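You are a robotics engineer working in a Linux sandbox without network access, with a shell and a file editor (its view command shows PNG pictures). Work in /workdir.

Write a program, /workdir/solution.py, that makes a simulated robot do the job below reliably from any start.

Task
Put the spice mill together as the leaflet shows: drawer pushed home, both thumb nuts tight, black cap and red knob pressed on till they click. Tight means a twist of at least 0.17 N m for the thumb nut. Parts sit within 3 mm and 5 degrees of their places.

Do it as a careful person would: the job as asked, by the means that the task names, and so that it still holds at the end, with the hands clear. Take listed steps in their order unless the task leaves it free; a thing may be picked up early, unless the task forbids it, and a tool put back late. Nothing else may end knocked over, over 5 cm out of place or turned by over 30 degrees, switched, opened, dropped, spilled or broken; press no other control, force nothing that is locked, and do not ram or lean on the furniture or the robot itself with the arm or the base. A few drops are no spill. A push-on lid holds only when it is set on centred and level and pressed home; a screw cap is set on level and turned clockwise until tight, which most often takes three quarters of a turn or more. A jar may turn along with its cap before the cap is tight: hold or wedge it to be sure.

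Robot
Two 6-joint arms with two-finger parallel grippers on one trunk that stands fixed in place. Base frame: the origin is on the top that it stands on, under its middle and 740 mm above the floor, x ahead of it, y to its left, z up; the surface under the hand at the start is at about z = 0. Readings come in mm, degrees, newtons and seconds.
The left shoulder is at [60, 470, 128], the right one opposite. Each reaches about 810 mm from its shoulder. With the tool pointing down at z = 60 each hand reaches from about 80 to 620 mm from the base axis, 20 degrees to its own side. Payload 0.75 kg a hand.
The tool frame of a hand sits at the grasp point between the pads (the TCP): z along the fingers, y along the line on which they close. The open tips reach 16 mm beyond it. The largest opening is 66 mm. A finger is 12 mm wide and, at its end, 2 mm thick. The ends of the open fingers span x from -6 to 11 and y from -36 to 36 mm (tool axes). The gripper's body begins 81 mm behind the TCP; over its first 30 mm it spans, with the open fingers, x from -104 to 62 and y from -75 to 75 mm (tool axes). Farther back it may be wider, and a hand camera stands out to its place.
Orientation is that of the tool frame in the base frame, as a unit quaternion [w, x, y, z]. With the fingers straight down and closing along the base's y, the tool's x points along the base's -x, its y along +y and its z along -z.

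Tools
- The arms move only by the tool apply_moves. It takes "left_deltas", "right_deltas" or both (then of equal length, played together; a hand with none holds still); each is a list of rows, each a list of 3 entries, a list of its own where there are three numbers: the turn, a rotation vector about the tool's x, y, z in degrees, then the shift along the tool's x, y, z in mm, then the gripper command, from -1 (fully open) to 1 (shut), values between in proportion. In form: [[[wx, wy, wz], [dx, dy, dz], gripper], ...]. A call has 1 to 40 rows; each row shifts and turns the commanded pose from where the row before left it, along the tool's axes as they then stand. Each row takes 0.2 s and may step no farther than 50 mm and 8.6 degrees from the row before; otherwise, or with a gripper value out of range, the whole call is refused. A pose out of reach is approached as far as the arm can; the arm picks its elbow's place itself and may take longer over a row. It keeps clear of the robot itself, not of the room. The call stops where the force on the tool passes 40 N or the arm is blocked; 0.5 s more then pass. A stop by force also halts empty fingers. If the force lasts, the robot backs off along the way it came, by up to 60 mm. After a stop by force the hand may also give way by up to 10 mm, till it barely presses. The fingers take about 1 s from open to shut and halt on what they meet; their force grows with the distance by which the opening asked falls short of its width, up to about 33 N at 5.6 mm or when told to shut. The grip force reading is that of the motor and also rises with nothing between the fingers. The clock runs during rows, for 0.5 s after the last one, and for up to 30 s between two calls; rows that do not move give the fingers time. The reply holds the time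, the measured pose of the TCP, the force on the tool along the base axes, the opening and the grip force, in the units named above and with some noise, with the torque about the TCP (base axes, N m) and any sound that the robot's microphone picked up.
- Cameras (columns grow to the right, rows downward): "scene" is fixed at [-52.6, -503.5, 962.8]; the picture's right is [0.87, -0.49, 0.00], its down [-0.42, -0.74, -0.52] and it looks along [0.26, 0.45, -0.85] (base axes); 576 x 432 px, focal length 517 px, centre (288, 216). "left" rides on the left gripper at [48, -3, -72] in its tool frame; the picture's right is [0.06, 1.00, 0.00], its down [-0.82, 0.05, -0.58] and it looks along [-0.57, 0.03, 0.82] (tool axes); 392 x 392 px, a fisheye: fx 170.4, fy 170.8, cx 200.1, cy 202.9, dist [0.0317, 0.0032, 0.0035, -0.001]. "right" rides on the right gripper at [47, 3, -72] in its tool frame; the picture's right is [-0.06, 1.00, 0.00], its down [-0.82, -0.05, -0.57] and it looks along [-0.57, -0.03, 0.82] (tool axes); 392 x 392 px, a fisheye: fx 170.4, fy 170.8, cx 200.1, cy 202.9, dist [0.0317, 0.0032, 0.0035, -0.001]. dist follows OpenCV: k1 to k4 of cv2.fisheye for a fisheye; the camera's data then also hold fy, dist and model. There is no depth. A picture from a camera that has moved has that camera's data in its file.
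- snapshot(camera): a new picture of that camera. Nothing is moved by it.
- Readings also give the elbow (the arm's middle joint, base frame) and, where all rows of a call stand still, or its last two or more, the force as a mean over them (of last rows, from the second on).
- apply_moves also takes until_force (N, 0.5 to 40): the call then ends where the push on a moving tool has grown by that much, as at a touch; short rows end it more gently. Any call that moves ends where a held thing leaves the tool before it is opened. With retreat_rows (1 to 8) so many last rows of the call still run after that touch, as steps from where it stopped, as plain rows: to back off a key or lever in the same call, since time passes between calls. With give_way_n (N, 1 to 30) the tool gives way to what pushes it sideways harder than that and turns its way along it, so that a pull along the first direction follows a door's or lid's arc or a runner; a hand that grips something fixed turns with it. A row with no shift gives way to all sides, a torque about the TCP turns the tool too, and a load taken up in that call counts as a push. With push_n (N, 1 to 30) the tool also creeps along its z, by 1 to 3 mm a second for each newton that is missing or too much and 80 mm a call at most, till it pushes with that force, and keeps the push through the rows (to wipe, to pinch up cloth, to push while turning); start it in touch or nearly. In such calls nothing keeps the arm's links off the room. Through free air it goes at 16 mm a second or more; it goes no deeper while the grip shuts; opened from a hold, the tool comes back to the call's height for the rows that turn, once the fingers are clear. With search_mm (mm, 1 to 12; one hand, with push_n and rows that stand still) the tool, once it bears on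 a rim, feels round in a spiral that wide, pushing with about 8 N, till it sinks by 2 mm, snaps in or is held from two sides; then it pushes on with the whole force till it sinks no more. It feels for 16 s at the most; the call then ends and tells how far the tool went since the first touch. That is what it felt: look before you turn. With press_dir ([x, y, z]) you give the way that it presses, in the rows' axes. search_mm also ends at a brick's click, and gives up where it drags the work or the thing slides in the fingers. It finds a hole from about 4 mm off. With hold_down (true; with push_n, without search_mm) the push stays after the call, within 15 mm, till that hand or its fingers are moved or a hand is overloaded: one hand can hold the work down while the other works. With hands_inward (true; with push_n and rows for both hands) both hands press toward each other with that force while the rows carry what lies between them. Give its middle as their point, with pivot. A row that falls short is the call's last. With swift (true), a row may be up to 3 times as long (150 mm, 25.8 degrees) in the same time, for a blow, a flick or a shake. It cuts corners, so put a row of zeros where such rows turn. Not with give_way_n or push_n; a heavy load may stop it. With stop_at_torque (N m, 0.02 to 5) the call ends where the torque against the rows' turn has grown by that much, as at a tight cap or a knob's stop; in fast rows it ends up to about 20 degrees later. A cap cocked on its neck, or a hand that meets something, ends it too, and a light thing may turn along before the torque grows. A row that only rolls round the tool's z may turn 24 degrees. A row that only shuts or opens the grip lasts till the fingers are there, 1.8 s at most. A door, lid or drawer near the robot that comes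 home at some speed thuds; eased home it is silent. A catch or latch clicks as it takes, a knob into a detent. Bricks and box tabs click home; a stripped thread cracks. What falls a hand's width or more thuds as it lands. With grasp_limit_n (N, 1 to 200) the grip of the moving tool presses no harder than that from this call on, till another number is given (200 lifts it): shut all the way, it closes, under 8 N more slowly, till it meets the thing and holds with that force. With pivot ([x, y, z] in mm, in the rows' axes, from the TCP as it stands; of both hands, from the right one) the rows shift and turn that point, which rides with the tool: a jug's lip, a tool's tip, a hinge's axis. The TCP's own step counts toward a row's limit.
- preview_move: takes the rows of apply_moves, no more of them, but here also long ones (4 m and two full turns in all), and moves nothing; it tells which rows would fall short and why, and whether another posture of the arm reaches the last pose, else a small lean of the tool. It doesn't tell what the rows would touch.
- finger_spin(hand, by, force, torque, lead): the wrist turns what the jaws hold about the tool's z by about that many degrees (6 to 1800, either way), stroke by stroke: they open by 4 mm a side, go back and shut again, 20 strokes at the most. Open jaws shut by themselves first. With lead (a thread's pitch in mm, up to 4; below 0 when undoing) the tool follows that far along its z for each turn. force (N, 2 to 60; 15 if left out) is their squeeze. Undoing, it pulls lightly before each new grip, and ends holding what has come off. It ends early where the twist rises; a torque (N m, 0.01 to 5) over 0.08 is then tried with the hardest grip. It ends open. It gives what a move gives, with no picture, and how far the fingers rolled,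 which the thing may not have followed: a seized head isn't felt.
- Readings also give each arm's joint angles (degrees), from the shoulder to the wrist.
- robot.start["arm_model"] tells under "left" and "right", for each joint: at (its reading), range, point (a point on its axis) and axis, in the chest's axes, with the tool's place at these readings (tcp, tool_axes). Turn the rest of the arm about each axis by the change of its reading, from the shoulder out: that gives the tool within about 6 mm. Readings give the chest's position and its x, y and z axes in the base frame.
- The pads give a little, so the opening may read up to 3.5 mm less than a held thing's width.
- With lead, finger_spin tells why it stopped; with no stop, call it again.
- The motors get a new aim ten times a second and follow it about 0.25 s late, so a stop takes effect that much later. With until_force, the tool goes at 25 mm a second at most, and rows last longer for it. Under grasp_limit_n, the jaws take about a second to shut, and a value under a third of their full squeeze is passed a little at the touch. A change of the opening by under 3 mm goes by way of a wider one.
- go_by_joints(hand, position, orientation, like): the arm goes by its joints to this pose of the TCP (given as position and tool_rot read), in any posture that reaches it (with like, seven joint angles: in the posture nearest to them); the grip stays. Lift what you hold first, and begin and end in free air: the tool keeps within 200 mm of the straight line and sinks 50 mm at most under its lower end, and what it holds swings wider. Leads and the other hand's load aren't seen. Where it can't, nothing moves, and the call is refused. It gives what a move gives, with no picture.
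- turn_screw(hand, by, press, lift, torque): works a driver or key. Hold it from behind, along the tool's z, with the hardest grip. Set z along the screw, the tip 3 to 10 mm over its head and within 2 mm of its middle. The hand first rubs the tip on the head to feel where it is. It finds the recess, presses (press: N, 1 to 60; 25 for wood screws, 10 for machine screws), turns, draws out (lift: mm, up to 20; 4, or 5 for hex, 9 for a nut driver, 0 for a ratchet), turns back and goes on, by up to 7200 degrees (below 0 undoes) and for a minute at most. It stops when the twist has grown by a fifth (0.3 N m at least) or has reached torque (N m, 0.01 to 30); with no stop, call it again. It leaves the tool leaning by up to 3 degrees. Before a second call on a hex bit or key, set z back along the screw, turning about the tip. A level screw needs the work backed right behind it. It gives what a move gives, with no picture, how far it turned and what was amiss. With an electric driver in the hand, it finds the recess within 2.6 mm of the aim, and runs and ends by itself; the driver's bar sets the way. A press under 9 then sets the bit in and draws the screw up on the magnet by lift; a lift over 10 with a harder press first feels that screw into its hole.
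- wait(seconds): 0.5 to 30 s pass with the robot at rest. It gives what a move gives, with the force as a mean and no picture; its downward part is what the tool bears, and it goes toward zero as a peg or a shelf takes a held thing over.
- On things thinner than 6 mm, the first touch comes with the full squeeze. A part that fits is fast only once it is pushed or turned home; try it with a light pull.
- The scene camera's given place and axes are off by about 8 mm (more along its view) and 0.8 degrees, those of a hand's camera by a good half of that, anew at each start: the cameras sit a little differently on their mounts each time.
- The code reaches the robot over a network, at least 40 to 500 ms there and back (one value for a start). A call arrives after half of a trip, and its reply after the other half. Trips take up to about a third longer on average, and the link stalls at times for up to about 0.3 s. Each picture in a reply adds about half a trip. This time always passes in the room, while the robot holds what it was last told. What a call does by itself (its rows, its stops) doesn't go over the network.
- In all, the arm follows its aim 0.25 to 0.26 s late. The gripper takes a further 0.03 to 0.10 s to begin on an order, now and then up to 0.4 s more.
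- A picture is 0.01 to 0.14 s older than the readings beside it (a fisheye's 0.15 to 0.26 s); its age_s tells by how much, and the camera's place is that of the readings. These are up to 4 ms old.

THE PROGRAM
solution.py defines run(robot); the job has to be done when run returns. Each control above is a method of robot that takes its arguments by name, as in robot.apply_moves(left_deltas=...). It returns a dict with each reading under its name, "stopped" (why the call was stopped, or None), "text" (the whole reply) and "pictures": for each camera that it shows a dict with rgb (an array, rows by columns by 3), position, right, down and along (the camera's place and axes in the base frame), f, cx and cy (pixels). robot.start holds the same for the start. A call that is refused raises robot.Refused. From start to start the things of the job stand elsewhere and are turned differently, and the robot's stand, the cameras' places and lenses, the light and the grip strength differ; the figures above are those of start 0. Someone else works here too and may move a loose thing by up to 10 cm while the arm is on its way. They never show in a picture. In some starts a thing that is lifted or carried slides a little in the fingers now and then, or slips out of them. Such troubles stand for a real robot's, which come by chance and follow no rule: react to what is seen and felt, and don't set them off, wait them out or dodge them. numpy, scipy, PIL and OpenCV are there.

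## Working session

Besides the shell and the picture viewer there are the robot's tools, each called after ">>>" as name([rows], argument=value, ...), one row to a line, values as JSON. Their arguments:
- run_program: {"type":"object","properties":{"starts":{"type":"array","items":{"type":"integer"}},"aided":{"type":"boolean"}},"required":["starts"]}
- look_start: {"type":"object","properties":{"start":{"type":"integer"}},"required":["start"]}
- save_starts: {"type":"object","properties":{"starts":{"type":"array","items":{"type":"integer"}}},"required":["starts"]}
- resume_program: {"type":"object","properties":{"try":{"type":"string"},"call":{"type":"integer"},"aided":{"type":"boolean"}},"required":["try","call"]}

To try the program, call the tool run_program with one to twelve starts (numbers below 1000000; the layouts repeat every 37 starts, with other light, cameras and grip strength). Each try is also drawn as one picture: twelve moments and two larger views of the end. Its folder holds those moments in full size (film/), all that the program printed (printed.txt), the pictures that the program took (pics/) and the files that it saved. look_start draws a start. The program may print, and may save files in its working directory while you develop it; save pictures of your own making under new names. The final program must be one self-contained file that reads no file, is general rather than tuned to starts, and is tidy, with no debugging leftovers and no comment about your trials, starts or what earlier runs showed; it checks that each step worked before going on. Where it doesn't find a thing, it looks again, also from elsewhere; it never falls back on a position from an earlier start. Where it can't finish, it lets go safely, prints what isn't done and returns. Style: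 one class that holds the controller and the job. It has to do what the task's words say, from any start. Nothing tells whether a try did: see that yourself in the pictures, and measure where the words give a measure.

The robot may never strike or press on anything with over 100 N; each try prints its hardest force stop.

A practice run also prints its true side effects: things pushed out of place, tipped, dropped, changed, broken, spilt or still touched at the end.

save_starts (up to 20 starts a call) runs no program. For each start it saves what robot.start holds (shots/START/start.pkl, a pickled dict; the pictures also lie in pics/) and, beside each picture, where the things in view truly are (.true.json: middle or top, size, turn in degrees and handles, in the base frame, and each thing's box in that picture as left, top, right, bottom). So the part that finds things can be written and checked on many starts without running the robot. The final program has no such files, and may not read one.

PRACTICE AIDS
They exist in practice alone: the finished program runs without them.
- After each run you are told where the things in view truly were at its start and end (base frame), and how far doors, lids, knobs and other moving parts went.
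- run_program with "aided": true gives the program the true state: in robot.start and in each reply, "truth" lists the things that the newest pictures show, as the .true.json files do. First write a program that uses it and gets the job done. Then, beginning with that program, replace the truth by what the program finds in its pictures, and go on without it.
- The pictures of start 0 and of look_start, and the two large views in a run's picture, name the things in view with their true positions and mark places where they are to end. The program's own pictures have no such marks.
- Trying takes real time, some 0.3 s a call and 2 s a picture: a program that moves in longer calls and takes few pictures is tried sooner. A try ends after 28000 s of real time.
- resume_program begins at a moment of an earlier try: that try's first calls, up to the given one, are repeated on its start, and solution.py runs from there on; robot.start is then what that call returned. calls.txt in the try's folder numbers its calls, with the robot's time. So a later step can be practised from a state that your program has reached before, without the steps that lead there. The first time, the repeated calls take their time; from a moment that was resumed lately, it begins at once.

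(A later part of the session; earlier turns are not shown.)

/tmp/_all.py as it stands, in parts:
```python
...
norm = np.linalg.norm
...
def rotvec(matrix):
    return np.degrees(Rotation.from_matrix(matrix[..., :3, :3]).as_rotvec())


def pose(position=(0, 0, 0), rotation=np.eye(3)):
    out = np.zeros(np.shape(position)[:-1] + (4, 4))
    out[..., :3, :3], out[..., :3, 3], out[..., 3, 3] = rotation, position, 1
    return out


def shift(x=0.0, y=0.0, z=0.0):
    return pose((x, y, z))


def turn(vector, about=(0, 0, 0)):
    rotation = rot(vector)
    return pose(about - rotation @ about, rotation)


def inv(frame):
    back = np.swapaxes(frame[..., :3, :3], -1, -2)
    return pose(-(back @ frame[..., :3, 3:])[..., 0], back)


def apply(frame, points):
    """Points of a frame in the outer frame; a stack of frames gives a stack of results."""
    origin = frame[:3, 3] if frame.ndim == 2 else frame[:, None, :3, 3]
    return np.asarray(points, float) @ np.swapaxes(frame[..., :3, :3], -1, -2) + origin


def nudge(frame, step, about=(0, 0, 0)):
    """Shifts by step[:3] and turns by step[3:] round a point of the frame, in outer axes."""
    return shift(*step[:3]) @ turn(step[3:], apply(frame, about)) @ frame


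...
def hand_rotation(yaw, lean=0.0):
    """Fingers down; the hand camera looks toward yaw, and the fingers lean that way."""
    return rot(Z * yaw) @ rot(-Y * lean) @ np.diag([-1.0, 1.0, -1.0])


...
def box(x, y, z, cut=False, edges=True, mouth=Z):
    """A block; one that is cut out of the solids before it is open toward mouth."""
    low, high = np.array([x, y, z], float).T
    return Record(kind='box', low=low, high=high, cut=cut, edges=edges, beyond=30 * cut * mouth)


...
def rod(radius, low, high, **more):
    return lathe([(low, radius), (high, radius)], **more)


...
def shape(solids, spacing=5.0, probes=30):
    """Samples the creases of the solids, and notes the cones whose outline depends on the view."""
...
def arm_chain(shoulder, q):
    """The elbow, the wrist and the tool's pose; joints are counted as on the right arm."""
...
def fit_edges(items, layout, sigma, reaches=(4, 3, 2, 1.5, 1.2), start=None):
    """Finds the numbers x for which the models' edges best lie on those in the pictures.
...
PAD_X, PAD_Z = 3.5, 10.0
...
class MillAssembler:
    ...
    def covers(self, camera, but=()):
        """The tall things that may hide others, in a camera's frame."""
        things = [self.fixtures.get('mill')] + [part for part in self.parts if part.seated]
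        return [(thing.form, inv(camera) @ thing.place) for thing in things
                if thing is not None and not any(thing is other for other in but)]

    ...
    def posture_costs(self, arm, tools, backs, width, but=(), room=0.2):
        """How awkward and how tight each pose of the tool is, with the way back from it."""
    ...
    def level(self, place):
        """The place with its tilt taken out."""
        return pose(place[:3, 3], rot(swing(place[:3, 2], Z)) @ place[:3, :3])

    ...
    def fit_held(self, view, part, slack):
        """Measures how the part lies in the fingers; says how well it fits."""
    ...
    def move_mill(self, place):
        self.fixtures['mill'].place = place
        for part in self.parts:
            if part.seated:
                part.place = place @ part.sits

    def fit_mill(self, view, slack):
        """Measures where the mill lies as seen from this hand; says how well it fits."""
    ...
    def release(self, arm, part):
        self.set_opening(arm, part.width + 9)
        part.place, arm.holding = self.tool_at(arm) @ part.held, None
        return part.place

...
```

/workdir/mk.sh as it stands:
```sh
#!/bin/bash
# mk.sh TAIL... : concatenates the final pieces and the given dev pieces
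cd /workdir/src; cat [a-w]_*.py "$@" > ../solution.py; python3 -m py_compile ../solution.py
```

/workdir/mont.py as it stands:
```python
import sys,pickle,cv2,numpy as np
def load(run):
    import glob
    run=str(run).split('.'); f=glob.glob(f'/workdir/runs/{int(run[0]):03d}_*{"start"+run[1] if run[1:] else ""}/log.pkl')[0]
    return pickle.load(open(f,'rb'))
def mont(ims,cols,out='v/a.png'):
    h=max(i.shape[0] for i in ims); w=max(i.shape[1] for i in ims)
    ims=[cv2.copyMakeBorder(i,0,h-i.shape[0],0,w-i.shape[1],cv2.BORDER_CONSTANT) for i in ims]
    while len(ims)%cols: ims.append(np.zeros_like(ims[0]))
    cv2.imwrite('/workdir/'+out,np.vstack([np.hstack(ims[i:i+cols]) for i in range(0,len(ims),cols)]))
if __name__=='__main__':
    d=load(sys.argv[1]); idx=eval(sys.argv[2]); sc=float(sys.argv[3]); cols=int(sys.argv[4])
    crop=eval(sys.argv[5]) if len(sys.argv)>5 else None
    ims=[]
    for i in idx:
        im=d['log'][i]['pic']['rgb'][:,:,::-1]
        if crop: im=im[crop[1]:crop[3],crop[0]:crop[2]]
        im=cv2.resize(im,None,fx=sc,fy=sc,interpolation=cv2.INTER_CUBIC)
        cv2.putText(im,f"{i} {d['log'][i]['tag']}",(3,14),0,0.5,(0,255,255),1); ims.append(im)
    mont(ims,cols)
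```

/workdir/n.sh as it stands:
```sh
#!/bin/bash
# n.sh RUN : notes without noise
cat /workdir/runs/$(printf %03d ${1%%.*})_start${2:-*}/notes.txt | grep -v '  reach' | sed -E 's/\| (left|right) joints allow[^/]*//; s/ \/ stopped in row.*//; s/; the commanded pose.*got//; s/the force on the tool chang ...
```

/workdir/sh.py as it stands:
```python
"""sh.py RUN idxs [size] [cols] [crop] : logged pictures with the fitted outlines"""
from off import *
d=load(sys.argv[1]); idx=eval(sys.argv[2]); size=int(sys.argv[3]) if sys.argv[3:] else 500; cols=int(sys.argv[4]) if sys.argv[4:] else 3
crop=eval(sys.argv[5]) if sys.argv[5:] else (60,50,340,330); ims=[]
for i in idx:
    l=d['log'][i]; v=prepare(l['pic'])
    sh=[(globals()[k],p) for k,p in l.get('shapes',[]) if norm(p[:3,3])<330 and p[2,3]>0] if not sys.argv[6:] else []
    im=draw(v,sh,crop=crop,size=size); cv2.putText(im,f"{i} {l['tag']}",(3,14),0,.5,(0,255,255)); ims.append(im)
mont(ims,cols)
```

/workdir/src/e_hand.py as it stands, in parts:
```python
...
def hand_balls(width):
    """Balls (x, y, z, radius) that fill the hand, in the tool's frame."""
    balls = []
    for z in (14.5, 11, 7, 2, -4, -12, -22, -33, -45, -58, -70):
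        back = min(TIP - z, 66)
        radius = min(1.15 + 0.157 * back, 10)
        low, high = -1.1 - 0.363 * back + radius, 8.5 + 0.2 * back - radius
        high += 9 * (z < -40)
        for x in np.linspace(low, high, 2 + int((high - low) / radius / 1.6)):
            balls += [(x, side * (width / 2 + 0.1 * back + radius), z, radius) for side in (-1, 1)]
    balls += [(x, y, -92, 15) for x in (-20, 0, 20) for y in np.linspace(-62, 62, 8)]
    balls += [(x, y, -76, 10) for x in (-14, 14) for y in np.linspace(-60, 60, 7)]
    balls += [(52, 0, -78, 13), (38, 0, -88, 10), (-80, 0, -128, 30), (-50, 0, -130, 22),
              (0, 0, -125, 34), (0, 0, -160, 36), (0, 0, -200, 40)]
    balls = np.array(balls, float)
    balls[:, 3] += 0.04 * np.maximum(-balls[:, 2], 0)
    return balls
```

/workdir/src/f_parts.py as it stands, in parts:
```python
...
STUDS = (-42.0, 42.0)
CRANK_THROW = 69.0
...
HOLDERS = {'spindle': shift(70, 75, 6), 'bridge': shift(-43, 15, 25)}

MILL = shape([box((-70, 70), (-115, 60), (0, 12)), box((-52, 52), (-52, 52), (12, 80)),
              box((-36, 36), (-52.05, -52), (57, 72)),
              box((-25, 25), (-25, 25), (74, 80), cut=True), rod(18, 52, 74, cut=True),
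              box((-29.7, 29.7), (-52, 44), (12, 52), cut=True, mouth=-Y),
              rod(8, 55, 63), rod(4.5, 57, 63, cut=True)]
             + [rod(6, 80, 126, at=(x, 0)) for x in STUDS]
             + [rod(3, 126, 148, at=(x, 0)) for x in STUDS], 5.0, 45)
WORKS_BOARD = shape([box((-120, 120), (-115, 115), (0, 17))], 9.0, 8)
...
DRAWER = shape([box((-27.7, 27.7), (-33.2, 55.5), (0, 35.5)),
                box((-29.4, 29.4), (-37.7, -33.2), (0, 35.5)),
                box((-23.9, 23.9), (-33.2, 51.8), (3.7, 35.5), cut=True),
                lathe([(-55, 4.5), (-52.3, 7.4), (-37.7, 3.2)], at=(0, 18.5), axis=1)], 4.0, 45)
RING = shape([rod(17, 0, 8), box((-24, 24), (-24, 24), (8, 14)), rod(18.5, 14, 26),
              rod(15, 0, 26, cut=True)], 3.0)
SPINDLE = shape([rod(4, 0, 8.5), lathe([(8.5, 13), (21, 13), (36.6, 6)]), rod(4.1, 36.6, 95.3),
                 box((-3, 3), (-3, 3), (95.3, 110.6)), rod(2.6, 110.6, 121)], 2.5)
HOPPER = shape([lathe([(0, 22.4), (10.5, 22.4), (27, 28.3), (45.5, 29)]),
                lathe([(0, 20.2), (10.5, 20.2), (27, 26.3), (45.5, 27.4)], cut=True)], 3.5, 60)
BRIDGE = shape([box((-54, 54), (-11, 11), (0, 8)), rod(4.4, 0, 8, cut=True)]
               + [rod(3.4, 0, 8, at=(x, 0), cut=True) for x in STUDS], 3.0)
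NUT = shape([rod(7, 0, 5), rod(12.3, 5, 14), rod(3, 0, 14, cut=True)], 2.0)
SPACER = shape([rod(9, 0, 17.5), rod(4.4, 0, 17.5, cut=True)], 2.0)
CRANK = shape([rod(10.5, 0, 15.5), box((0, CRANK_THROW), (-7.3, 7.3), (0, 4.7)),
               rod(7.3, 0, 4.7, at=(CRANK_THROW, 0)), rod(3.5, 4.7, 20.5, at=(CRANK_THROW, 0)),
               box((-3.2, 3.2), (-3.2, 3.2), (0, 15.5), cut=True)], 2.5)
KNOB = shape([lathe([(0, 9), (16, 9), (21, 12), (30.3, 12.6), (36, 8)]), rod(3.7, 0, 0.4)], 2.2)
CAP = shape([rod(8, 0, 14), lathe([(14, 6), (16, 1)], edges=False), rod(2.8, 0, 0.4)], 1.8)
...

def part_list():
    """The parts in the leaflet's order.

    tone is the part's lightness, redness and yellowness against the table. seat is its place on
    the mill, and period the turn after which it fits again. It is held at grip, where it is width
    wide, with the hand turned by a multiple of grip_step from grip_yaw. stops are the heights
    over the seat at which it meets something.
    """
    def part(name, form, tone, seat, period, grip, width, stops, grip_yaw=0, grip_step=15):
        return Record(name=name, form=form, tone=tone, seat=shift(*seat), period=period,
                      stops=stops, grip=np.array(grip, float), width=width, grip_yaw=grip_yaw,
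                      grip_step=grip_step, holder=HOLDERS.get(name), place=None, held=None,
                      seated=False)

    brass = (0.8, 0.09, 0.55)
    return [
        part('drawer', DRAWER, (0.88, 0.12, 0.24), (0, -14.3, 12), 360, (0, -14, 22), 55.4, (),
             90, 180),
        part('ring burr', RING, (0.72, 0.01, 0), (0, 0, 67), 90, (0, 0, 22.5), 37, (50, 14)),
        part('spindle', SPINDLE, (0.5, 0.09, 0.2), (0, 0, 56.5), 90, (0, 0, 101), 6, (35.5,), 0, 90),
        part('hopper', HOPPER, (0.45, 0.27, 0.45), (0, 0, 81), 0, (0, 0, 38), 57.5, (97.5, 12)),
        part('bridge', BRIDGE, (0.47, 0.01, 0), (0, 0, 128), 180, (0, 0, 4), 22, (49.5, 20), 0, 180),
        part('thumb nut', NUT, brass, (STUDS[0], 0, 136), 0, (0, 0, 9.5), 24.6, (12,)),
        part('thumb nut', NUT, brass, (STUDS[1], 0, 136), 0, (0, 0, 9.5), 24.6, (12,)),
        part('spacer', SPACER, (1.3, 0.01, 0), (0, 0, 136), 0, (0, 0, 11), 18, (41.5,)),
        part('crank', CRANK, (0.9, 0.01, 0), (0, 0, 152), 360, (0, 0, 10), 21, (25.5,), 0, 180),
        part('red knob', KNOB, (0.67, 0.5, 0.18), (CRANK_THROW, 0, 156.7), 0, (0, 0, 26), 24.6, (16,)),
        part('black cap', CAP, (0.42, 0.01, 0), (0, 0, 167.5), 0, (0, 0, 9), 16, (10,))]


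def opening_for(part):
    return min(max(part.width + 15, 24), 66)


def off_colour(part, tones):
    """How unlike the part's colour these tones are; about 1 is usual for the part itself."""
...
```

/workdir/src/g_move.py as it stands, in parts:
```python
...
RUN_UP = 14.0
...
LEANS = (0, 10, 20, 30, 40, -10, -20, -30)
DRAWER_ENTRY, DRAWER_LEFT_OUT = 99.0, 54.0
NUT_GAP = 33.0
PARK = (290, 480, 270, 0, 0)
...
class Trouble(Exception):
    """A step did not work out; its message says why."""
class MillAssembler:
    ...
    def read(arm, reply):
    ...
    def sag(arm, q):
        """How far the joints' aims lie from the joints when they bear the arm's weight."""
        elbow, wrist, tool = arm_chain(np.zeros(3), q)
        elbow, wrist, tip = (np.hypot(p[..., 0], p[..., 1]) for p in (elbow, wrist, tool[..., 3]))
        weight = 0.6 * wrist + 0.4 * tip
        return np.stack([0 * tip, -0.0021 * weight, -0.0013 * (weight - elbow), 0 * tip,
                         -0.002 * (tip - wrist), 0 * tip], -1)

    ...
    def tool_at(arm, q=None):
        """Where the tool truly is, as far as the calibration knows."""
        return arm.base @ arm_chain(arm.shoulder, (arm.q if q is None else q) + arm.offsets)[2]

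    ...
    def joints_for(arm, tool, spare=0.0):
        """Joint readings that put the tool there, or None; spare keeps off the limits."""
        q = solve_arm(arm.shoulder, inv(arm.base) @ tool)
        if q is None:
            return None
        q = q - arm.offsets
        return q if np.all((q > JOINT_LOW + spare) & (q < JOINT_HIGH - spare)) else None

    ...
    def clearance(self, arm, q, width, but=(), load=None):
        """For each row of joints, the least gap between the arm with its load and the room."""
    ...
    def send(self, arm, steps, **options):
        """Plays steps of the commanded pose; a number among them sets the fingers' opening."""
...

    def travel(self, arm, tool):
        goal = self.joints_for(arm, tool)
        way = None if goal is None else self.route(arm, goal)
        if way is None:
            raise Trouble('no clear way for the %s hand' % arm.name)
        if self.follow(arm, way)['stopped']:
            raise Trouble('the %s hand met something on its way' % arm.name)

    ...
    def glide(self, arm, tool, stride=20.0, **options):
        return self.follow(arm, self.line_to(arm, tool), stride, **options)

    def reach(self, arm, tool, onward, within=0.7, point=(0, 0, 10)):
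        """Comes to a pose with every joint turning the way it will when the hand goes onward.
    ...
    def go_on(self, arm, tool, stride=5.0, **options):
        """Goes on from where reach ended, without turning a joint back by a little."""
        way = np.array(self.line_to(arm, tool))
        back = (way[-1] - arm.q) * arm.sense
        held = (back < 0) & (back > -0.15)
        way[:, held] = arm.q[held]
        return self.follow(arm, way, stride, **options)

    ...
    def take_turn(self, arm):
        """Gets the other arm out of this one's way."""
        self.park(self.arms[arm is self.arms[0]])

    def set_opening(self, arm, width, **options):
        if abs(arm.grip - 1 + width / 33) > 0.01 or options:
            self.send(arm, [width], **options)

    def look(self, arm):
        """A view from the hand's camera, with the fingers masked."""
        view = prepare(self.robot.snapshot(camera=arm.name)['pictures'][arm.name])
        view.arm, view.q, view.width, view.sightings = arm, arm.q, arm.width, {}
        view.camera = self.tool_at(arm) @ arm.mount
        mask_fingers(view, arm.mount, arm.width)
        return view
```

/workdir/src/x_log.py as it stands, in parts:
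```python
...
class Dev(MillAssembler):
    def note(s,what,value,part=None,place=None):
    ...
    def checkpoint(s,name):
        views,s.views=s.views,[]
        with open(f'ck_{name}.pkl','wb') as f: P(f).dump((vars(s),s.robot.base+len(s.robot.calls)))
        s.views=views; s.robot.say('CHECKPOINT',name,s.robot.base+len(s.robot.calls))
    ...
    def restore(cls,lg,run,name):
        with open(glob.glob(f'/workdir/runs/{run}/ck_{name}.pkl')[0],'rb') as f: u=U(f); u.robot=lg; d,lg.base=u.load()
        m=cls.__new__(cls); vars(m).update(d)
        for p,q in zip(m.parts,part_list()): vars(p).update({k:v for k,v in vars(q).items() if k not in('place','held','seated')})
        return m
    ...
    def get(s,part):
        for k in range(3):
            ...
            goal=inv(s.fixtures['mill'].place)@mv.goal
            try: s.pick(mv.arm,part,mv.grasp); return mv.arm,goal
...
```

```bash
cd /workdir && python3 - <<'EOF'
import re
p='src/f_parts.py'; s=open(p).read()
s=s.replace("""MILL = shape([box((-70, 70), (-115, 60), (0, 12)), box((-52, 52), (-52, 52), (12, 80)),
              box((-36, 36), (-52.05, -52), (57, 72)),""","""MILL = shape([box((-70, 70), (-115, 60), (0, 12)), box((-52.2, 52.2), (-52.2, 52.2), (12, 80)),
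              box((-36, 36), (-52.25, -52.2), (57, 72)),""")
s=s.replace("box((-29.7, 29.7), (-52, 44), (12, 52), cut=True, mouth=-Y)","box((-29.7, 29.7), (-52.2, 44), (12, 52), cut=True, mouth=-Y)")
s=s.replace("rod(8, 55, 63), rod(4.5, 57, 63, cut=True)]","rod(8, 55, 64), rod(4.5, 57, 64, cut=True)]")
s=s.replace("rod(6, 80, 126, at","rod(6, 80, 127.5, at").replace("rod(3, 126, 148, at","rod(3, 127.5, 148, at")
i=s.index("def part_list"); j=s.index("def opening_for")
s=s[:i]+'''def part_list():
    """The parts in the leaflet's order.

    tone is the part's lightness, redness and yellowness against the table. seat is its place on
    the mill, and period the turn after which it fits again. It is held at grip, where it is width
    wide, with the hand turned by a multiple of grip_step from grip_yaw. stops are the heights
    over the seat at which it meets something, and rest that to which it sinks without force.
    """
    def part(name, form, tone, seat, period, grip, width, stops, rest=0, grip_yaw=0, grip_step=15):
        return Record(name=name, form=form, tone=tone, seat=shift(*seat), period=period,
                      grip=np.array(grip, float), width=width, stops=stops, rest=rest,
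                      grip_yaw=grip_yaw, grip_step=grip_step, holder=HOLDERS.get(name),
                      place=None, held=None, sits=None)

    brass = (0.8, 0.09, 0.55)
    return [
        part('drawer', DRAWER, (0.88, 0.12, 0.24), (0, -14.3, 12), 360, (0, -14, 22), 55.4, (),
             grip_yaw=90, grip_step=180),
        part('ring burr', RING, (0.72, 0.01, 0), (0, 0, 67), 90, (0, 0, 22.5), 37, (50, 14)),
        part('spindle', SPINDLE, (0.5, 0.09, 0.2), (0, 0, 56.5), 90, (0, 0, 101), 6, (35.5,),
             grip_step=90),
        part('hopper', HOPPER, (0.45, 0.27, 0.45), (0, 0, 81), 0, (0, 0, 38), 57.5, (97.5, 12)),
        part('bridge', BRIDGE, (0.47, 0.01, 0), (0, 0, 127.5), 180, (0, 0, 4), 22, (50, 20.5),
             grip_step=180),
        part('thumb nut', NUT, brass, (STUDS[0], 0, 135.5), 0, (0, 0, 9.5), 24.6, (12.5,), 5.5),
        part('thumb nut', NUT, brass, (STUDS[1], 0, 135.5), 0, (0, 0, 9.5), 24.6, (12.5,), 5.5),
        part('spacer', SPACER, (1.3, 0.01, 0), (0, 0, 135.5), 0, (0, 0, 11), 18, (42,)),
        part('crank', CRANK, (0.9, 0.01, 0), (0, 0, 153), 360, (0, 0, 10), 21, (24.5,),
             grip_step=180),
        part('black cap', CAP, (0.42, 0.01, 0), (0, 0, 168.5), 0, (0, 0, 9), 16, (9,), 3),
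        part('red knob', KNOB, (0.67, 0.5, 0.18), (CRANK_THROW, 0, 157.7), 0, (0, 0, 26), 24.6,
             (16,), 3)]


'''+s[j:]
s=s.replace("place=None, held=None, sits=None)","place=None, held=None, seated=False)")
open(p,'w').write(s)
EOF
cat > src/l_fit.py <<'EOF'

    # ------------------------------------------------------------ fitting parts on

    def measure(self, arm, part, goal, slack=2.0):
        """Looks where the held part is; gives its pose against a goal in the mill's frame."""
        view = self.look(arm)
        a = self.fit_held(view, part, 1.0)
        b = self.fit_mill(view, slack)
        miss = inv(self.fixtures['mill'].place @ goal) @ self.tool_at(arm) @ part.held
        self.note('measure', (a, b, miss[:3, 3], rotvec(miss)), part)
        return miss

    def align(self, arm, part, goal, within=0.6, onward=-Z):
        """Brings the held part to a place given in the mill's frame, checking by eye."""
        mill = self.fixtures['mill']
        for _ in range(3):
            self.reach(arm, mill.place @ goal @ inv(part.held), onward, 1.2, part.held[:3, 3])
            miss = self.measure(arm, part, goal)
            if norm(miss[:2, 3]) < within and norm(rotvec(miss)) < 1.8:
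                return

    def press(self, arm, force, steps=(pose(),) * 2, **options):
        """Pushes straight down."""
        reply = self.send(arm, steps, push_n=force,
                          press_dir=(-self.tool_at(arm)[2, :3]).tolist(), **options)
        arm.aim = arm.q
        return reply

    def lower(self, arm, part, goal):
        mill, goal = self.fixtures['mill'], goal @ shift(z=part.rest)
        for _ in range(3):
            self.go_on(arm, mill.place @ goal @ shift(z=-3) @ inv(part.held), until_force=7)
            if self.measure(arm, part, goal)[2, 3] < 2:
                return
            self.press(arm, 8, search_mm=3)
            if self.measure(arm, part, goal)[2, 3] < 2:
                return
        raise Trouble('the %s does not go down' % part.name)

    def bring(self, arm, part, goal):
        mill = self.fixtures['mill']
        self.travel(arm, mill.place @ goal @ shift(z=part.stops[0] + 14) @ inv(part.held))
        self.measure(arm, part, goal, 5)
        for stop in part.stops:
            self.align(arm, part, goal @ shift(z=stop + 3), 0.6 if part.width < 30 else 0.9)

    def inspect(self, view, part, goal):
        """Measures how a part that has been let go sits near its goal; says how well it fits."""
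        part.seated = False
        self.fit_mill(view, 3)
        mill = self.fixtures['mill'].place
        back, item = inv(view.camera) @ mill, (view, part.form, self.covers(view.camera))
        found = max((fit_edges([item], lambda x: [back @ nudge(goal, x)], (1, 1, 8, 1.5, 1.5, 5),
                               (2, 1.5, 1.2, 1.2), (0, 0, z, 0, 0, 0)) for z in (0, 3, 6, 10, 14)),
                    key=lambda fit: fit.score)
        part.sits, part.seated = nudge(goal, found.x), True
        self.move_mill(mill)
        self.note('inspect', (found.score, found.x), part)
        return found.score

    def leave(self, arm, part, goal):
        self.release(arm, part)
        self.glide(arm, shift(z=30) @ self.tool_at(arm), 10)
        return self.inspect(self.look(arm), part, goal)
EOF
cat > src/m_screw.py <<'EOF'

    # ------------------------------------------------------------ working on what is in place

    def stance_at(self, point, yaws, leans, opening, but, pads, sweep=0):
        """The arm and its pose in the mill's frame that put the pads best at a point of the mill;
        sweep is the roll that has to be free to either side."""
        mill = self.fixtures['mill'].place
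        stances = [(yaw, lean) for lean in leans for yaw in yaws]
        tools = np.array([mill @ pose(point, hand_rotation(*stance)) @ shift(*-np.array(pads))
                          for stance in stances])
        options = []
        for arm in self.arms:
            costs = self.posture_costs(arm, tools, tools @ shift(z=-RUN_UP - 17), opening, but)
            for row in np.flatnonzero(np.isfinite(costs)):
                q = self.joints_for(arm, tools[row])
                rolled = q + np.outer(np.linspace(-sweep, sweep, 9), np.eye(6)[5])
                if np.abs(rolled[:, 5]).max() < 170:
                    gap = self.clearance(arm, rolled, opening, but).min() if sweep else 9
                    cost = (costs[row] + norm(q - arm.q) / 150 + 0.5 * max(3 - gap, 0) ** 2
                            + (sweep * stances[row][1] / 400) ** 2)
                    options.append((cost, arm, tools[row]))
        if not options:
            raise Trouble('no hand gets at the mill there')
        _, arm, tool = min(options, key=lambda option: option[0])
        return arm, inv(mill) @ tool

    def straddle(self, arm, stance, opening):
        """Brings the open fingers down to a stance in the mill's frame, checking by eye."""
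        mill = self.fixtures['mill']
        self.take_turn(arm)
        self.set_opening(arm, opening)
        self.travel(arm, mill.place @ stance @ shift(z=-RUN_UP - 17))
        self.fit_mill(self.look(arm), 5)
        for _ in range(3):
            self.reach(arm, mill.place @ stance @ shift(z=-17), (mill.place @ stance)[:3, 2], 1.0)
            self.fit_mill(self.look(arm), 2)
            miss = (inv(self.tool_at(arm)) @ mill.place @ stance)[:3, 3]
            self.note('straddle', miss)
            if norm(miss[:2]) < 1.2:
                break
        if self.go_on(arm, mill.place @ stance, until_force=12)['stopped']:
            raise Trouble('the fingers came down on something')

    def roll(self, arm, opening, degrees, most, **options):
        """Sets the fingers, then turns the last joint alone."""
        count = int(np.ceil(abs(degrees) / most + 1e-6))
        reply = self.send(arm, [opening] + [turn(Z * degrees / count)] * count, **options)
        arm.aim = arm.q if reply['stopped'] else arm.aim + degrees * np.eye(6)[5]
        return reply

    def screw_down(self, nut):
        """Runs a nut down its stud with a light grip, and tightens it with a hard one."""
        arm, stance = self.stance_at(apply(nut.seat, 12 * Z), range(0, 360, 10), range(0, 17, 2),
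                                     NUT_GAP, [nut], (1, 0, 10.5), STROKE / 2)
        self.straddle(arm, stance, NUT_GAP)
        first = arm.q[5] - STROKE / 2
        for _ in range(26):
            self.roll(arm, NUT_GAP, first - arm.q[5], 24)
            reply = self.roll(arm, 0, STROKE, 22, stop_at_torque=0.12, grasp_limit_n=12)
            self.note('stroke', (arm.q[5] - first, arm.width, arm.force, arm.torque), nut)
            if reply['stopped']:
                self.roll(arm, NUT_GAP, first + STROKE / 2 - arm.q[5], 24)
                self.inspect(self.look(arm), nut, nut.seat)
                if nut.sits[2, 3] - nut.seat[2, 3] < 2:
                    break
        else:
            raise Trouble('the %s does not run down' % nut.name)
        reply = self.roll(arm, 0, 24, 2, stop_at_torque=0.28, grasp_limit_n=200)
        twist = -arm.torque @ self.tool_at(arm)[:3, 2]
        self.note('tight', (twist, arm.width, arm.q[5] - first))
        self.set_opening(arm, NUT_GAP)
        self.glide(arm, self.tool_at(arm) @ shift(z=-30), 10)
        if not reply['stopped'] and twist < 0.25:
            raise Trouble('the %s does not get tight' % nut.name)

    def pinch(self, point, yaws, opening, but):
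        """Shuts the fingers round a point of the mill, which centres and squares what is there."""
        arm, stance = self.stance_at(point, yaws, LEANS, opening, but, (PAD_X, 0, PAD_Z))
        self.straddle(arm, stance, opening)
        self.set_opening(arm, 0)
        self.note('pinched', (arm.width, arm.force))
        self.set_opening(arm, opening)
        self.glide(arm, self.tool_at(arm) @ shift(z=-30), 10)
        return self.look(arm)
EOF
sed -i 's/^NUT_GAP = 33.0/NUT_GAP, STROKE = 33.0, 150.0/' src/g_move.py
cat > src/x6.py <<'EOF'


@guarded
def run(lg):
    m=Dev.restore(lg,'024_start0','5f'); arm=m.arms[0]; mill=m.fixtures['mill']; m.read(arm,lg.start); arm.aim=arm.q+m.sag(arm,arm.q)
    for p in m.parts:
        if p.seated: p.sits=pose(p.seat[:3,3],m.level(p.sits)[:3,:3])
    m.parts[9].place,m.parts[10].place=m.parts[10].place,m.parts[9].place
    m.move_mill(mill.place)
    m.glide(arm,shift(z=30)@m.tool_at(arm),10); m.set_opening(arm,33,grasp_limit_n=200)
    v=m.look(arm)
    for p in m.parts[1:6]: m.inspect(v,p,p.sits)
    for k in (6,7,8):
        part=m.parts[k]
        if k==8:
            m.pinch((0,0,162.5),range(0,360,90),22,[m.parts[2]]); m.note('sq',0,m.parts[2])
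        arm,goal=m.get(part); m.bring(arm,part,goal)
        if k==8: m.checkpoint('8b')
        m.lower(arm,part,goal); m.leave(arm,part,goal)
        if k==6: m.screw_down(part)
        m.checkpoint(str(k))
EOF
./mk.sh x_log.py x6.py
```

```text
(no output)
```

>>> resume_program(try="024_start0", call=245, aided=true)

```text
start 0: the program ran to its end; ended at 448 s after 46 calls; force stops 0; side effects: none; picture: runs/025_start0/film.png
truly, at the start (base frame, mm): spice mill body middle [285.0, 80.0, 74.0], turned -90.0 degrees; mill drawer middle [398.0, 452.0, 35.0], turned -89.0 degrees; ring burr middle [203.0, 471.0, 30.0], turned 139.0 degrees; burr spindle middle [365.0, 300.0, 67.0], turned -90.0 degrees; copper hopper middle [393.0, 205.0, 23.0], turned -131.0 degrees; mill bridge middle [305.0, 413.0, 29.0], turned -90.0 degrees; spacer collar middle [334.0, -34.0, 9.0], turned -78.0 degrees; mill crank middle [187.0, -205.0, 21.0], turned 46.0 degrees; thumb nut middle [148.0, 27.0, 7.0], turned -177.0 degrees; thumb nut middle [210.0, -335.0, 7.0], turned -109.0 degrees; spindle cap middle [381.0, -36.0, 8.0], turned -38.0 degrees; crank knob middle [415.0, -173.0, 18.0], turned -148.0 degrees; spice mill leaflet middle [557.0, 169.0, 133.0], turned -91.0 degrees; mill works board middle [290.0, 370.0, 12.0], turned -90.0 degrees; mill crank board middle [266.0, -180.0, 5.0], turned -98.0 degrees
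truly, at the end (base frame, mm): spice mill body middle [285.0, 80.0, 74.0], turned -90.0 degrees; mill drawer middle [397.0, 452.0, 35.0], turned -89.0 degrees; ring burr middle [312.0, 79.0, 80.0], turned 90.0 degrees; burr spindle middle [313.0, 79.0, 117.0], turned -91.0 degrees; copper hopper middle [312.0, 80.0, 104.0], turned -35.0 degrees; mill bridge middle [312.0, 79.0, 132.0], turned -91.0 degrees; spacer collar middle [334.0, -34.0, 9.0], turned -78.0 degrees; mill crank middle [187.0, -205.0, 21.0], turned 46.0 degrees; thumb nut middle [313.0, 121.0, 142.0], turned -179.0 degrees; thumb nut middle [312.0, 37.0, 148.0], turned -78.0 degrees; spindle cap middle [381.0, -36.0, 8.0], turned -38.0 degrees; crank knob middle [415.0, -173.0, 18.0], turned -148.0 degrees; spice mill leaflet middle [557.0, 169.0, 133.0], turned -91.0 degrees; mill crank board middle [266.0, -180.0, 5.0], turned -98.0 degrees; mill works board middle [290.0, 370.0, 12.0], turned -90.0 degrees
```

```bash
cd /workdir && ./n.sh 25 | cut -c1-230 | tail -50
```

```text
248 p0 373s ring burr inspect 0.24 [ 0.13 -1.    1.16  1.33 -0.21 -1.73] true[ 0.  -0.5 80. ] y-180 t0
248 p0 373s spindle inspect 0.06 [-0.13  0.49  4.43 -0.72 -0.18 -0.  ] true[  0.   -0.5 117. ] y-5 t0
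248 p0 373s hopper inspect 0.34 [ 1.06  0.53 -4.92 -1.52  1.47 -0.02] true[  0.   -1.5 104. ] y56 t0
248 p0 373s bridge inspect 0.22 [-0.09 -0.41 20.09  0.38 -0.31  2.79] true[  1.   -0.5 132. ] y0 t0
248 p0 373s thumb nut inspect 0.40 [ 0.05 -0.09  0.21 -0.36 -0.05  0.01] true[-42.   -0.5 142. ] y-88 t0
248 p0 373s  plan 1.92 right -10.00
252 p1 380s thumb nut check 0.49 @[ 210.7 -337.8    8.2] t0.8 err[ 1. -3.  1.] T0
254 p2 382s thumb nut check 0.44 @[ 210.8 -337.6    9.2] t1.9 err[ 1. -3.  2.] T0
   call 255 {'until_force': 12}  
256 p3 384s thumb nut check 0.38 @[ 211.1 -337.9    8.7] t2.5 err[ 1. -3.  2.] T0
257 p3 385s thumb nut shut 22.30 @[ 211.1 -337.9    8.7] t2.5 err[ 1. -3.  2.] T0
259 p4 387s thumb nut held 0.40 held[ 3.6 -0.1  9.9] ax[10.6 -0.1] true[-42.   -0.5 142. ] y-88 t0
261 p5 392s thumb nut measure 0.43 0.28 [ 3.   -2.54 28.5 ] [-0.05 -0.86  0.56] held[ 3.5 -0.1  9.9] ax[10.1  0. ] true[-42.   -0.5 142. ] y-88 t0 true[ 38.    0.5 171. ] y-159 t3
265 p6 397s thumb nut measure 0.46 0.29 [0.12 0.19 1.47] [-0.23 -0.4  -0.41] held[ 3.5 -0.1  9.9] ax[9.7 0.1] true[-42.   -0.5 142. ] y-88 t0 true[ 42.   -0.5 159. ] y-160 t2
   call 266 {'until_force': 7}  
267 p7 399s thumb nut measure 0.44 0.27 [ 1.09 -0.8   4.88] [-0.32 -0.59  0.04] held[ 3.5 -0.1  9.9] ax[9.8 0.1] true[-42.   -0.5 142. ] y-88 t0 true[ 41.   -0.5 153. ] y-160 t3
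   call 268 {'push_n': 8, 'press_dir': [-0.18645886972549552, -0.004925701452521216, 0.9824504198003536], 'search_mm': 3} STOP stopped in row 2 (right hand): it sank and bears again, or is held from two sides; the commanded pose i
269 p8 406s thumb nut measure 0.39 0.27 [0.2  0.06 1.29] [-0.53  0.05  0.03] held[ 3.7 -0.1  9.4] ax[11.1  0.2] true[-42.   -0.5 142. ] y-88 t0 true[ 42.   -0.5 148. ] y-159 t0
272 p9 409s thumb nut inspect 0.45 [ 0.2   0.91  4.6  -0.45  0.13 -0.  ] true[-42.   -0.5 142. ] y-88 t0 true[ 42.   -0.5 148. ] y-159 t0
279 p11 424s  straddle [ 0.13 -2.25 19.63]
281 p12 427s  straddle [-0.39  0.74 16.28]
   call 282 {'until_force': 12}  
   call 284 {'stop_at_torque': 0.12, 'grasp_limit_n': 12}  
284 p12 434s thumb nut stroke 149.14 23.90 [ 2.1 -1.8  4.2] [-0.02  0.11  0.03] true[-42.   -0.5 142. ] y-88 t0 true[ 42.   -0.5 148. ] y-159 t0
   call 286 {'stop_at_torque': 0.12, 'grasp_limit_n': 12} STOP stopped in row 1 (left hand): the torque grew by the amount asked; the commanded pose is now the measured one
286 p12 438s thumb nut stroke -0.76 16.40 [-1.   0.8 -0.4] [-0.17 -0.11  0.01] true[-42.   -0.5 142. ] y-88 t0 true[ 42.   -0.5 148. ] y-159 t0
288 p13 440s thumb nut inspect 0.00 [0. 0. 0. 0. 0. 0.] true[-41.    0.5 142. ] y-89 t0 true[ 43.   -0.5 148. ] y12 t0
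   call 289 {'stop_at_torque': 0.28, 'grasp_limit_n': 200}  
289 p13 444s  tight -0.00 0.00 98.96
Traceback (most recent call last):
  File "solution.py", line 1690, in run
    try: f(lg)
         ~^^^^
  File "solution.py", line 1713, in run
    if k==6: m.screw_down(part)
             ~~~~~~~~~~~~^^^^^^
  File "solution.py", line 1592, in screw_down
    raise Trouble('the %s does not get tight' % nut.name)
<run_path>.Trouble: the thumb nut does not get tight
```

```bash
cd /workdir && python3 - <<'EOF'
from mont import *
d=load(25)
for i,(n,kw,r,t,tag) in enumerate(d['calls'][34:],35+245):
    if 't' in r: print(i,r['t'],r['left_joint angles'],r['left_position'],r['left_width'],r['left_wrist_force'],r['stopped'], [x[0][2] for x in kw.get('left_deltas',[])][:3], r['text'].split('\n')[-1][:100])
EOF
python3 sh.py 25 "[11,12,13]" 450 3 "(0,0,392,392)"
```

```text
280 427.3 [58.1, 27.6, 0.0, 60.9, 1.9, 91.1, -30.1] [314.8, 48.1, 174.8] 33.4 [-0.6, 1.7, 1.3] None [-0.32010163091012217, -1.1311466869300013, 0.0] chest axes: [[1.0, 0.0, 0.0], [0.0, 1.0, 0.0], [0.0, 0.0, 1.0]]
282 429.1 [58.2, 28.0, 0.0, 63.0, 1.8, 88.6, -30.0] [315.3, 46.1, 159.7] 33.4 [1.7, -1.3, 3.0] None [-0.12013081543683848, -0.08722756337688294, -0.06447628579623495] chest axes: [[1.0, 0.0, 0.0], [0.0, 1.0, 0.0], [0.0, 0.0, 1.0]]
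283 430.7 [57.5, 28.2, 0.0, 63.5, 1.4, 87.1, 42.7] [323.3, 47.0, 156.1] 32.4 [4.1, 0.6, -3.0] None [0.0, -18.750000000000004, -18.750000000000004] chest axes: [[1.0, 0.0, 0.0], [0.0, 1.0, 0.0], [0.0, 0.0, 1.0]]
284 433.9 [58.3, 28.2, 0.0, 63.7, 1.3, 88.0, -104.1] [316.0, 46.9, 154.8] 23.9 [2.1, -1.8, 4.2] None [0.0, 21.428571428571423, 21.428571428571423] chest axes: [[1.0, 0.0, 0.0], [0.0, 1.0, 0.0], [0.0, 0.0, 1.0]]
285 436.3 [55.0, 28.1, 0.0, 63.5, 0.1, 88.0, 44.8] [343.6, 64.1, 156.4] 32.4 [7.2, 3.5, -0.3] None [0.0, -21.305738096522678, -21.305738096522678] chest axes: [[1.0, 0.0, 0.0], [0.0, 1.0, 0.0], [0.0, 0.0, 1.0]]
286 437.7 [55.2, 28.3, 0.0, 63.3, 0.4, 87.5, 45.8] [342.7, 60.5, 156.2] 16.4 [-1.0, 0.8, -0.4] stopped in row 1 (left hand): the torque grew by the amount asked; the commanded pose is now the measured one [0.0, 21.428571428571423, 21.428571428571423] stopped in row 1 (left hand): the torque grew by the amount asked; the commanded pose is now the mea
287 439.5 [54.5, 28.2, 0.0, 63.4, 0.0, 87.3, -29.6] [349.3, 64.3, 155.9] 33.1 [2.3, -0.6, 0.2] None [0.0, 18.93992072780405, 18.93992072780405] chest axes: [[1.0, 0.0, 0.0], [0.0, 1.0, 0.0], [0.0, 0.0, 1.0]]
289 443.5 [55.3, 28.2, 0.0, 63.5, 0.1, 87.6, -53.9] [341.9, 61.2, 155.5] 0.0 [-2.6, 3.8, -3.3] None [0.0, 1.8461538461538474, 1.8461538461538474] chest axes: [[1.0, 0.0, 0.0], [0.0, 1.0, 0.0], [0.0, 0.0, 1.0]]
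290 445.7 [54.8, 28.2, 0.0, 63.3, 0.0, 87.7, -53.9] [346.7, 63.8, 156.4] 32.7 [-0.1, 2.5, -2.0] None [0.0] chest axes: [[1.0, 0.0, 0.0], [0.0, 1.0, 0.0], [0.0, 0.0, 1.0]]
291 447.6 [55.1, 27.3, 0.0, 57.7, 0.1, 93.4, -54.1] [342.8, 63.8, 193.5] 33.0 [0.2, -0.6, -4.8] None [0.0011192810020384603, 0.0011133214209329287, -0.019124912502624093] chest axes: [[1.0, 0.0, 0.0], [0.0, 1.0, 0.0], [0.0, 0.0, 1.0]]
```

View /workdir/v/a.png

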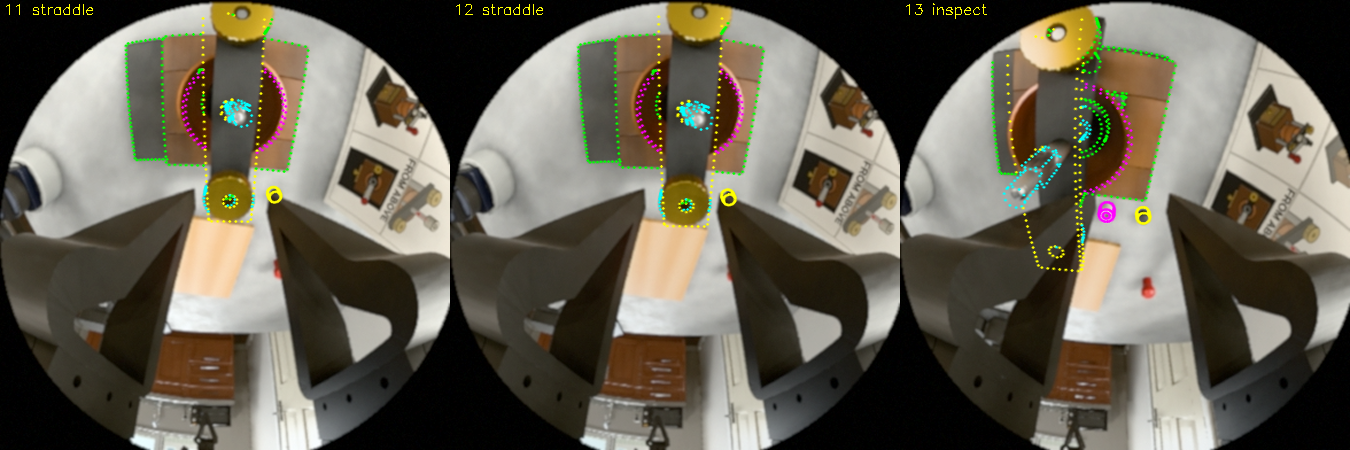

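```bash
cd /workdir && python3 - <<'EOF'
p='src/e_hand.py'; s=open(p).read()
s=s.replace("""        high += 9 * (z < -40)
""","""        if -40 < z < 0:
            balls += [(x, side * (width / 2 + 0.1 * back + 2 * radius - 2), z, 2)
                      for x in (low - radius + 2, high + radius - 2) for side in (-1, 1)]
        high += 9 * (z < -40)
""")
s=s.replace("(14.5, 11, 7, 2, -4, -12, -22, -33, -45, -58, -70)","(14.5, 11, 7, 2, -4, -11, -18, -25, -34, -45, -58, -70)")
open(p,'w').write(s)
p='src/g_move.py'; s=open(p).read()
s=s.replace("NUT_GAP, STROKE = 33.0, 150.0","NUT_GAP, STROKE = 32.0, 120.0")
s=s.replace('''    def travel(self, arm, tool):''','''    def relax(self, arm):
        """The step that puts the aim where it just bears the arm's weight."""
        before, arm.aim = arm.aim, arm.q + self.sag(arm, arm.q)
        return inv(arm_chain(arm.shoulder, before)[2]) @ arm_chain(arm.shoulder, arm.aim)[2]

    def travel(self, arm, tool):''')
open(p,'w').write(s)
p='src/m_screw.py'; s=open(p).read()
s=s.replace("""0.5 * max(3 - gap, 0) ** 2
                            + (sweep * stances[row][1] / 400) ** 2)""","""0.5 * max(6 - gap, 0) ** 2
                            + (sweep * stances[row][1] / 400) ** 2)""")
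s=s.replace("""    _, arm, tool = min(options, key=lambda option: option[0])
""","""    _, arm, tool = min(options, key=lambda option: option[0])
        self.note('stance', (_, arm.name, (inv(mill) @ tool)[:3, 2], (inv(mill) @ tool)[:3, 0]))
""")
s=s.replace("""            raise Trouble('the fingers came down on something')
""","""            raise Trouble('the fingers came down on something')
        self.send(arm, [self.relax(arm)])
""")
s=s.replace("apply(nut.seat, 12 * Z)","apply(nut.seat, 13.5 * Z)").replace("(1, 0, 10.5)","(1.5, 0, 10.5)")
s=s.replace("for _ in range(26):","for _ in range(32):")
s=s.replace("""            self.note('stroke', (arm.q[5] - first, arm.width, arm.force, arm.torque), nut)
            if reply['stopped']:
""","""            drift = (inv(mill.place @ stance) @ self.tool_at(arm))[:3, 3]
            self.note('stroke', (arm.q[5] - first, arm.width, drift, arm.torque))
            if norm(drift) > 6 or abs(arm.width - nut.width) > 4:
                raise Trouble('the fingers came off the %s' % nut.name)
            if reply['stopped']:
                self.send(arm, [self.relax(arm)])
""")
s=s.replace("first = arm.q[5] - STROKE / 2","mill, first = self.fixtures['mill'], arm.q[5] - STROKE / 2")
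s=s.replace("twist = -arm.torque @","twist = -arm.torque @")
open(p,'w').write(s)
p='src/l_fit.py'; s=open(p).read()
s=s.replace("""(1, 1, 8, 1.5, 1.5, 5),
                               (2, 1.5, 1.2, 1.2), (0, 0, z, 0, 0, 0)) for z in (0, 3, 6, 10, 14)),
                    key=lambda fit: fit.score)""","""(1, 1, 4, 1.5, 1.5, 5),
                               (2, 1.5, 1.2, 1.2), (0, 0, z, 0, 0, 0)) for z in (0, 3, 6)),
                    key=lambda fit: fit.score - 0.006 * abs(fit.x[2]))""")
open(p,'w').write(s)
p='src/x6.py'; s=open(p).read()
s=s.replace("""    v=m.look(arm)
    for p in m.parts[1:6]: m.inspect(v,p,p.sits)
""","")
s=s.replace("if k==6: m.screw_down(part)","if k==6: m.checkpoint('6a'); m.screw_down(part)")
open(p,'w').write(s)
EOF
./mk.sh x_log.py x6.py
```

```text
(no output)
```

>>> resume_program(try="024_start0", call=245, aided=true)

```text
start 0: the program ran to its end; ended at 424 s after 37 calls; force stops 0; side effects: none; picture: runs/026_start0/film.png
truly, at the start (base frame, mm): spice mill body middle [285.0, 80.0, 74.0], turned -90.0 degrees; mill drawer middle [398.0, 452.0, 35.0], turned -89.0 degrees; ring burr middle [203.0, 471.0, 30.0], turned 139.0 degrees; burr spindle middle [365.0, 300.0, 67.0], turned -90.0 degrees; copper hopper middle [393.0, 205.0, 23.0], turned -131.0 degrees; mill bridge middle [305.0, 413.0, 29.0], turned -90.0 degrees; spacer collar middle [334.0, -34.0, 9.0], turned -78.0 degrees; mill crank middle [187.0, -205.0, 21.0], turned 46.0 degrees; thumb nut middle [148.0, 27.0, 7.0], turned -177.0 degrees; thumb nut middle [210.0, -335.0, 7.0], turned -109.0 degrees; spindle cap middle [381.0, -36.0, 8.0], turned -38.0 degrees; crank knob middle [415.0, -173.0, 18.0], turned -148.0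 degrees; spice mill leaflet middle [557.0, 169.0, 133.0], turned -91.0 degrees; mill works board middle [290.0, 370.0, 12.0], turned -90.0 degrees; mill crank board middle [266.0, -180.0, 5.0], turned -98.0 degrees
truly, at the end (base frame, mm): spice mill body middle [285.0, 80.0, 74.0], turned -90.0 degrees; mill drawer middle [397.0, 452.0, 35.0], turned -89.0 degrees; ring burr middle [312.0, 80.0, 80.0], turned 90.0 degrees; burr spindle middle [312.0, 80.0, 117.0], turned -95.0 degrees; copper hopper middle [311.0, 80.0, 104.0], turned -34.0 degrees; mill bridge middle [312.0, 79.0, 132.0], turned -90.0 degrees; spacer collar middle [334.0, -34.0, 9.0], turned -78.0 degrees; mill crank middle [187.0, -205.0, 21.0], turned 46.0 degrees; thumb nut middle [312.0, 122.0, 142.0], turned -178.0 degrees; thumb nut middle [288.0, 33.0, 88.0], turned 127.0 degrees; spindle cap middle [381.0, -36.0, 8.0], turned -38.0 degrees; crank knob middle [415.0, -173.0, 18.0], turned -148.0 degrees; mill crank board middle [266.0, -180.0, 5.0], turned -98.0 degrees; mill works board middle [290.0, 370.0, 12.0], turned -90.0 degrees; shipping label middle [195.0, 670.0, 75.0], turned -90.0 degrees; label feeder middle [221.0, 670.0, 38.0], turned -90.0 degrees
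```

```bash
cd /workdir; ./n.sh 26 | grep -v "stop_at_torque': 0.12, 'grasp_limit_n': 12}  $" | sed 's/true\[-42.   -0.5 142. \] y-88 t0//' | cut -c1-200 | tail -75
```

```text
247 p-1 373s  plan 1.61 right -10.00
251 p0 379s thumb nut check 0.49 @[ 210.7 -337.9    8.5] t0.8 err[ 1. -3.  1.] T0
253 p1 381s thumb nut check 0.42 @[ 210.9 -337.5    9.3] t1.9 err[ 1. -3.  2.] T0
   call 254 {'until_force': 12}  
255 p2 383s thumb nut check 0.35 @[ 211.3 -337.8    8.6] t2.6 err[ 1. -3.  2.] T0
256 p2 385s thumb nut shut 22.10 @[ 211.3 -337.8    8.6] t2.6 err[ 1. -3.  2.] T0
258 p3 386s thumb nut held 0.43 held[ 3.2 -0.1  8.6] ax[11.4  0.4] 
260 p4 391s thumb nut measure 0.35 0.08 [-14.48 -23.53  24.12] [ 2.81 -2.59  0.02] held[ 3.5 -0.1 11.4] ax[10.8  0.2]  true[ 41.    2.5 170. ] y-144 t4
263 p5 395s thumb nut measure 0.36 0.10 [-0.71 -2.36 -1.26] [-0.58  1.17 -0.67] held[ 3.  -0.2 12.6] ax[10.3  0.3]  true[ 47.  -23.5 160. ] y-144 t5
265 p6 397s thumb nut measure 0.36 0.09 [-0.01 -0.37  1.78] [-0.23 -0.47 -0.07] held[ 2.8 -0.1 12.9] ax[10.   0.3]  true[ 48.  -25.5 161. ] y-143 t5
   call 266 {'until_force': 7}  
267 p7 399s thumb nut measure 0.37 0.11 [ 0.48  0.35 -0.47] [ 0.64 -0.38 -0.58] held[ 2.8 -0.  12.9] ax[10.1  0.3]  true[ 47.  -25.5 150. ] y-143 t5
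270 p8 402s thumb nut inspect 0.02 [ 0.06 -0.05 -0.49  0.09 -0.3   0.  ]  true[ 47.  -24.5  88. ] y-143 t0
CHECKPOINT 6a 270
270 p8 402s  stance 2.22 right [-0.07  0.   -1.  ] [ 1.    0.   -0.07]
276 p10 414s  straddle [ 1.03  1.88 17.86]
278 p11 416s  straddle [ 0.7   0.59 18.06]
   call 279 {'until_force': 12}  
282 p11 424s  stroke 119.65 0.00 [-1.1   1.74 -3.93] [ 0.   -0.04 -0.01]
Traceback (most recent call last):
  File "solution.py", line 1704, in run
    try: f(lg)
         ~^^^^
  File "solution.py", line 1725, in run
    if k==6: m.checkpoint('6a'); m.screw_down(part)
                                 ~~~~~~~~~~~~^^^^^^
  File "solution.py", line 1591, in screw_down
    raise Trouble('the fingers came off the %s' % nut.name)
<run_path>.Trouble: the fingers came off the thumb nut
```

```bash
cd /workdir && python3 sh.py 26 "[4,5]" 560 2 "(0,0,392,392)" && cp v/a.png v/b.png && python3 sh.py 25 "[5,6]" 560 2 "(0,0,392,392)" && python3 -c "
import cv2,numpy as np
cv2.imwrite('v/a.png',np.vstack([cv2.imread('v/b.png')[:420],cv2.imread('v/a.png')[:420]]))"
```

```text
(no output)
```

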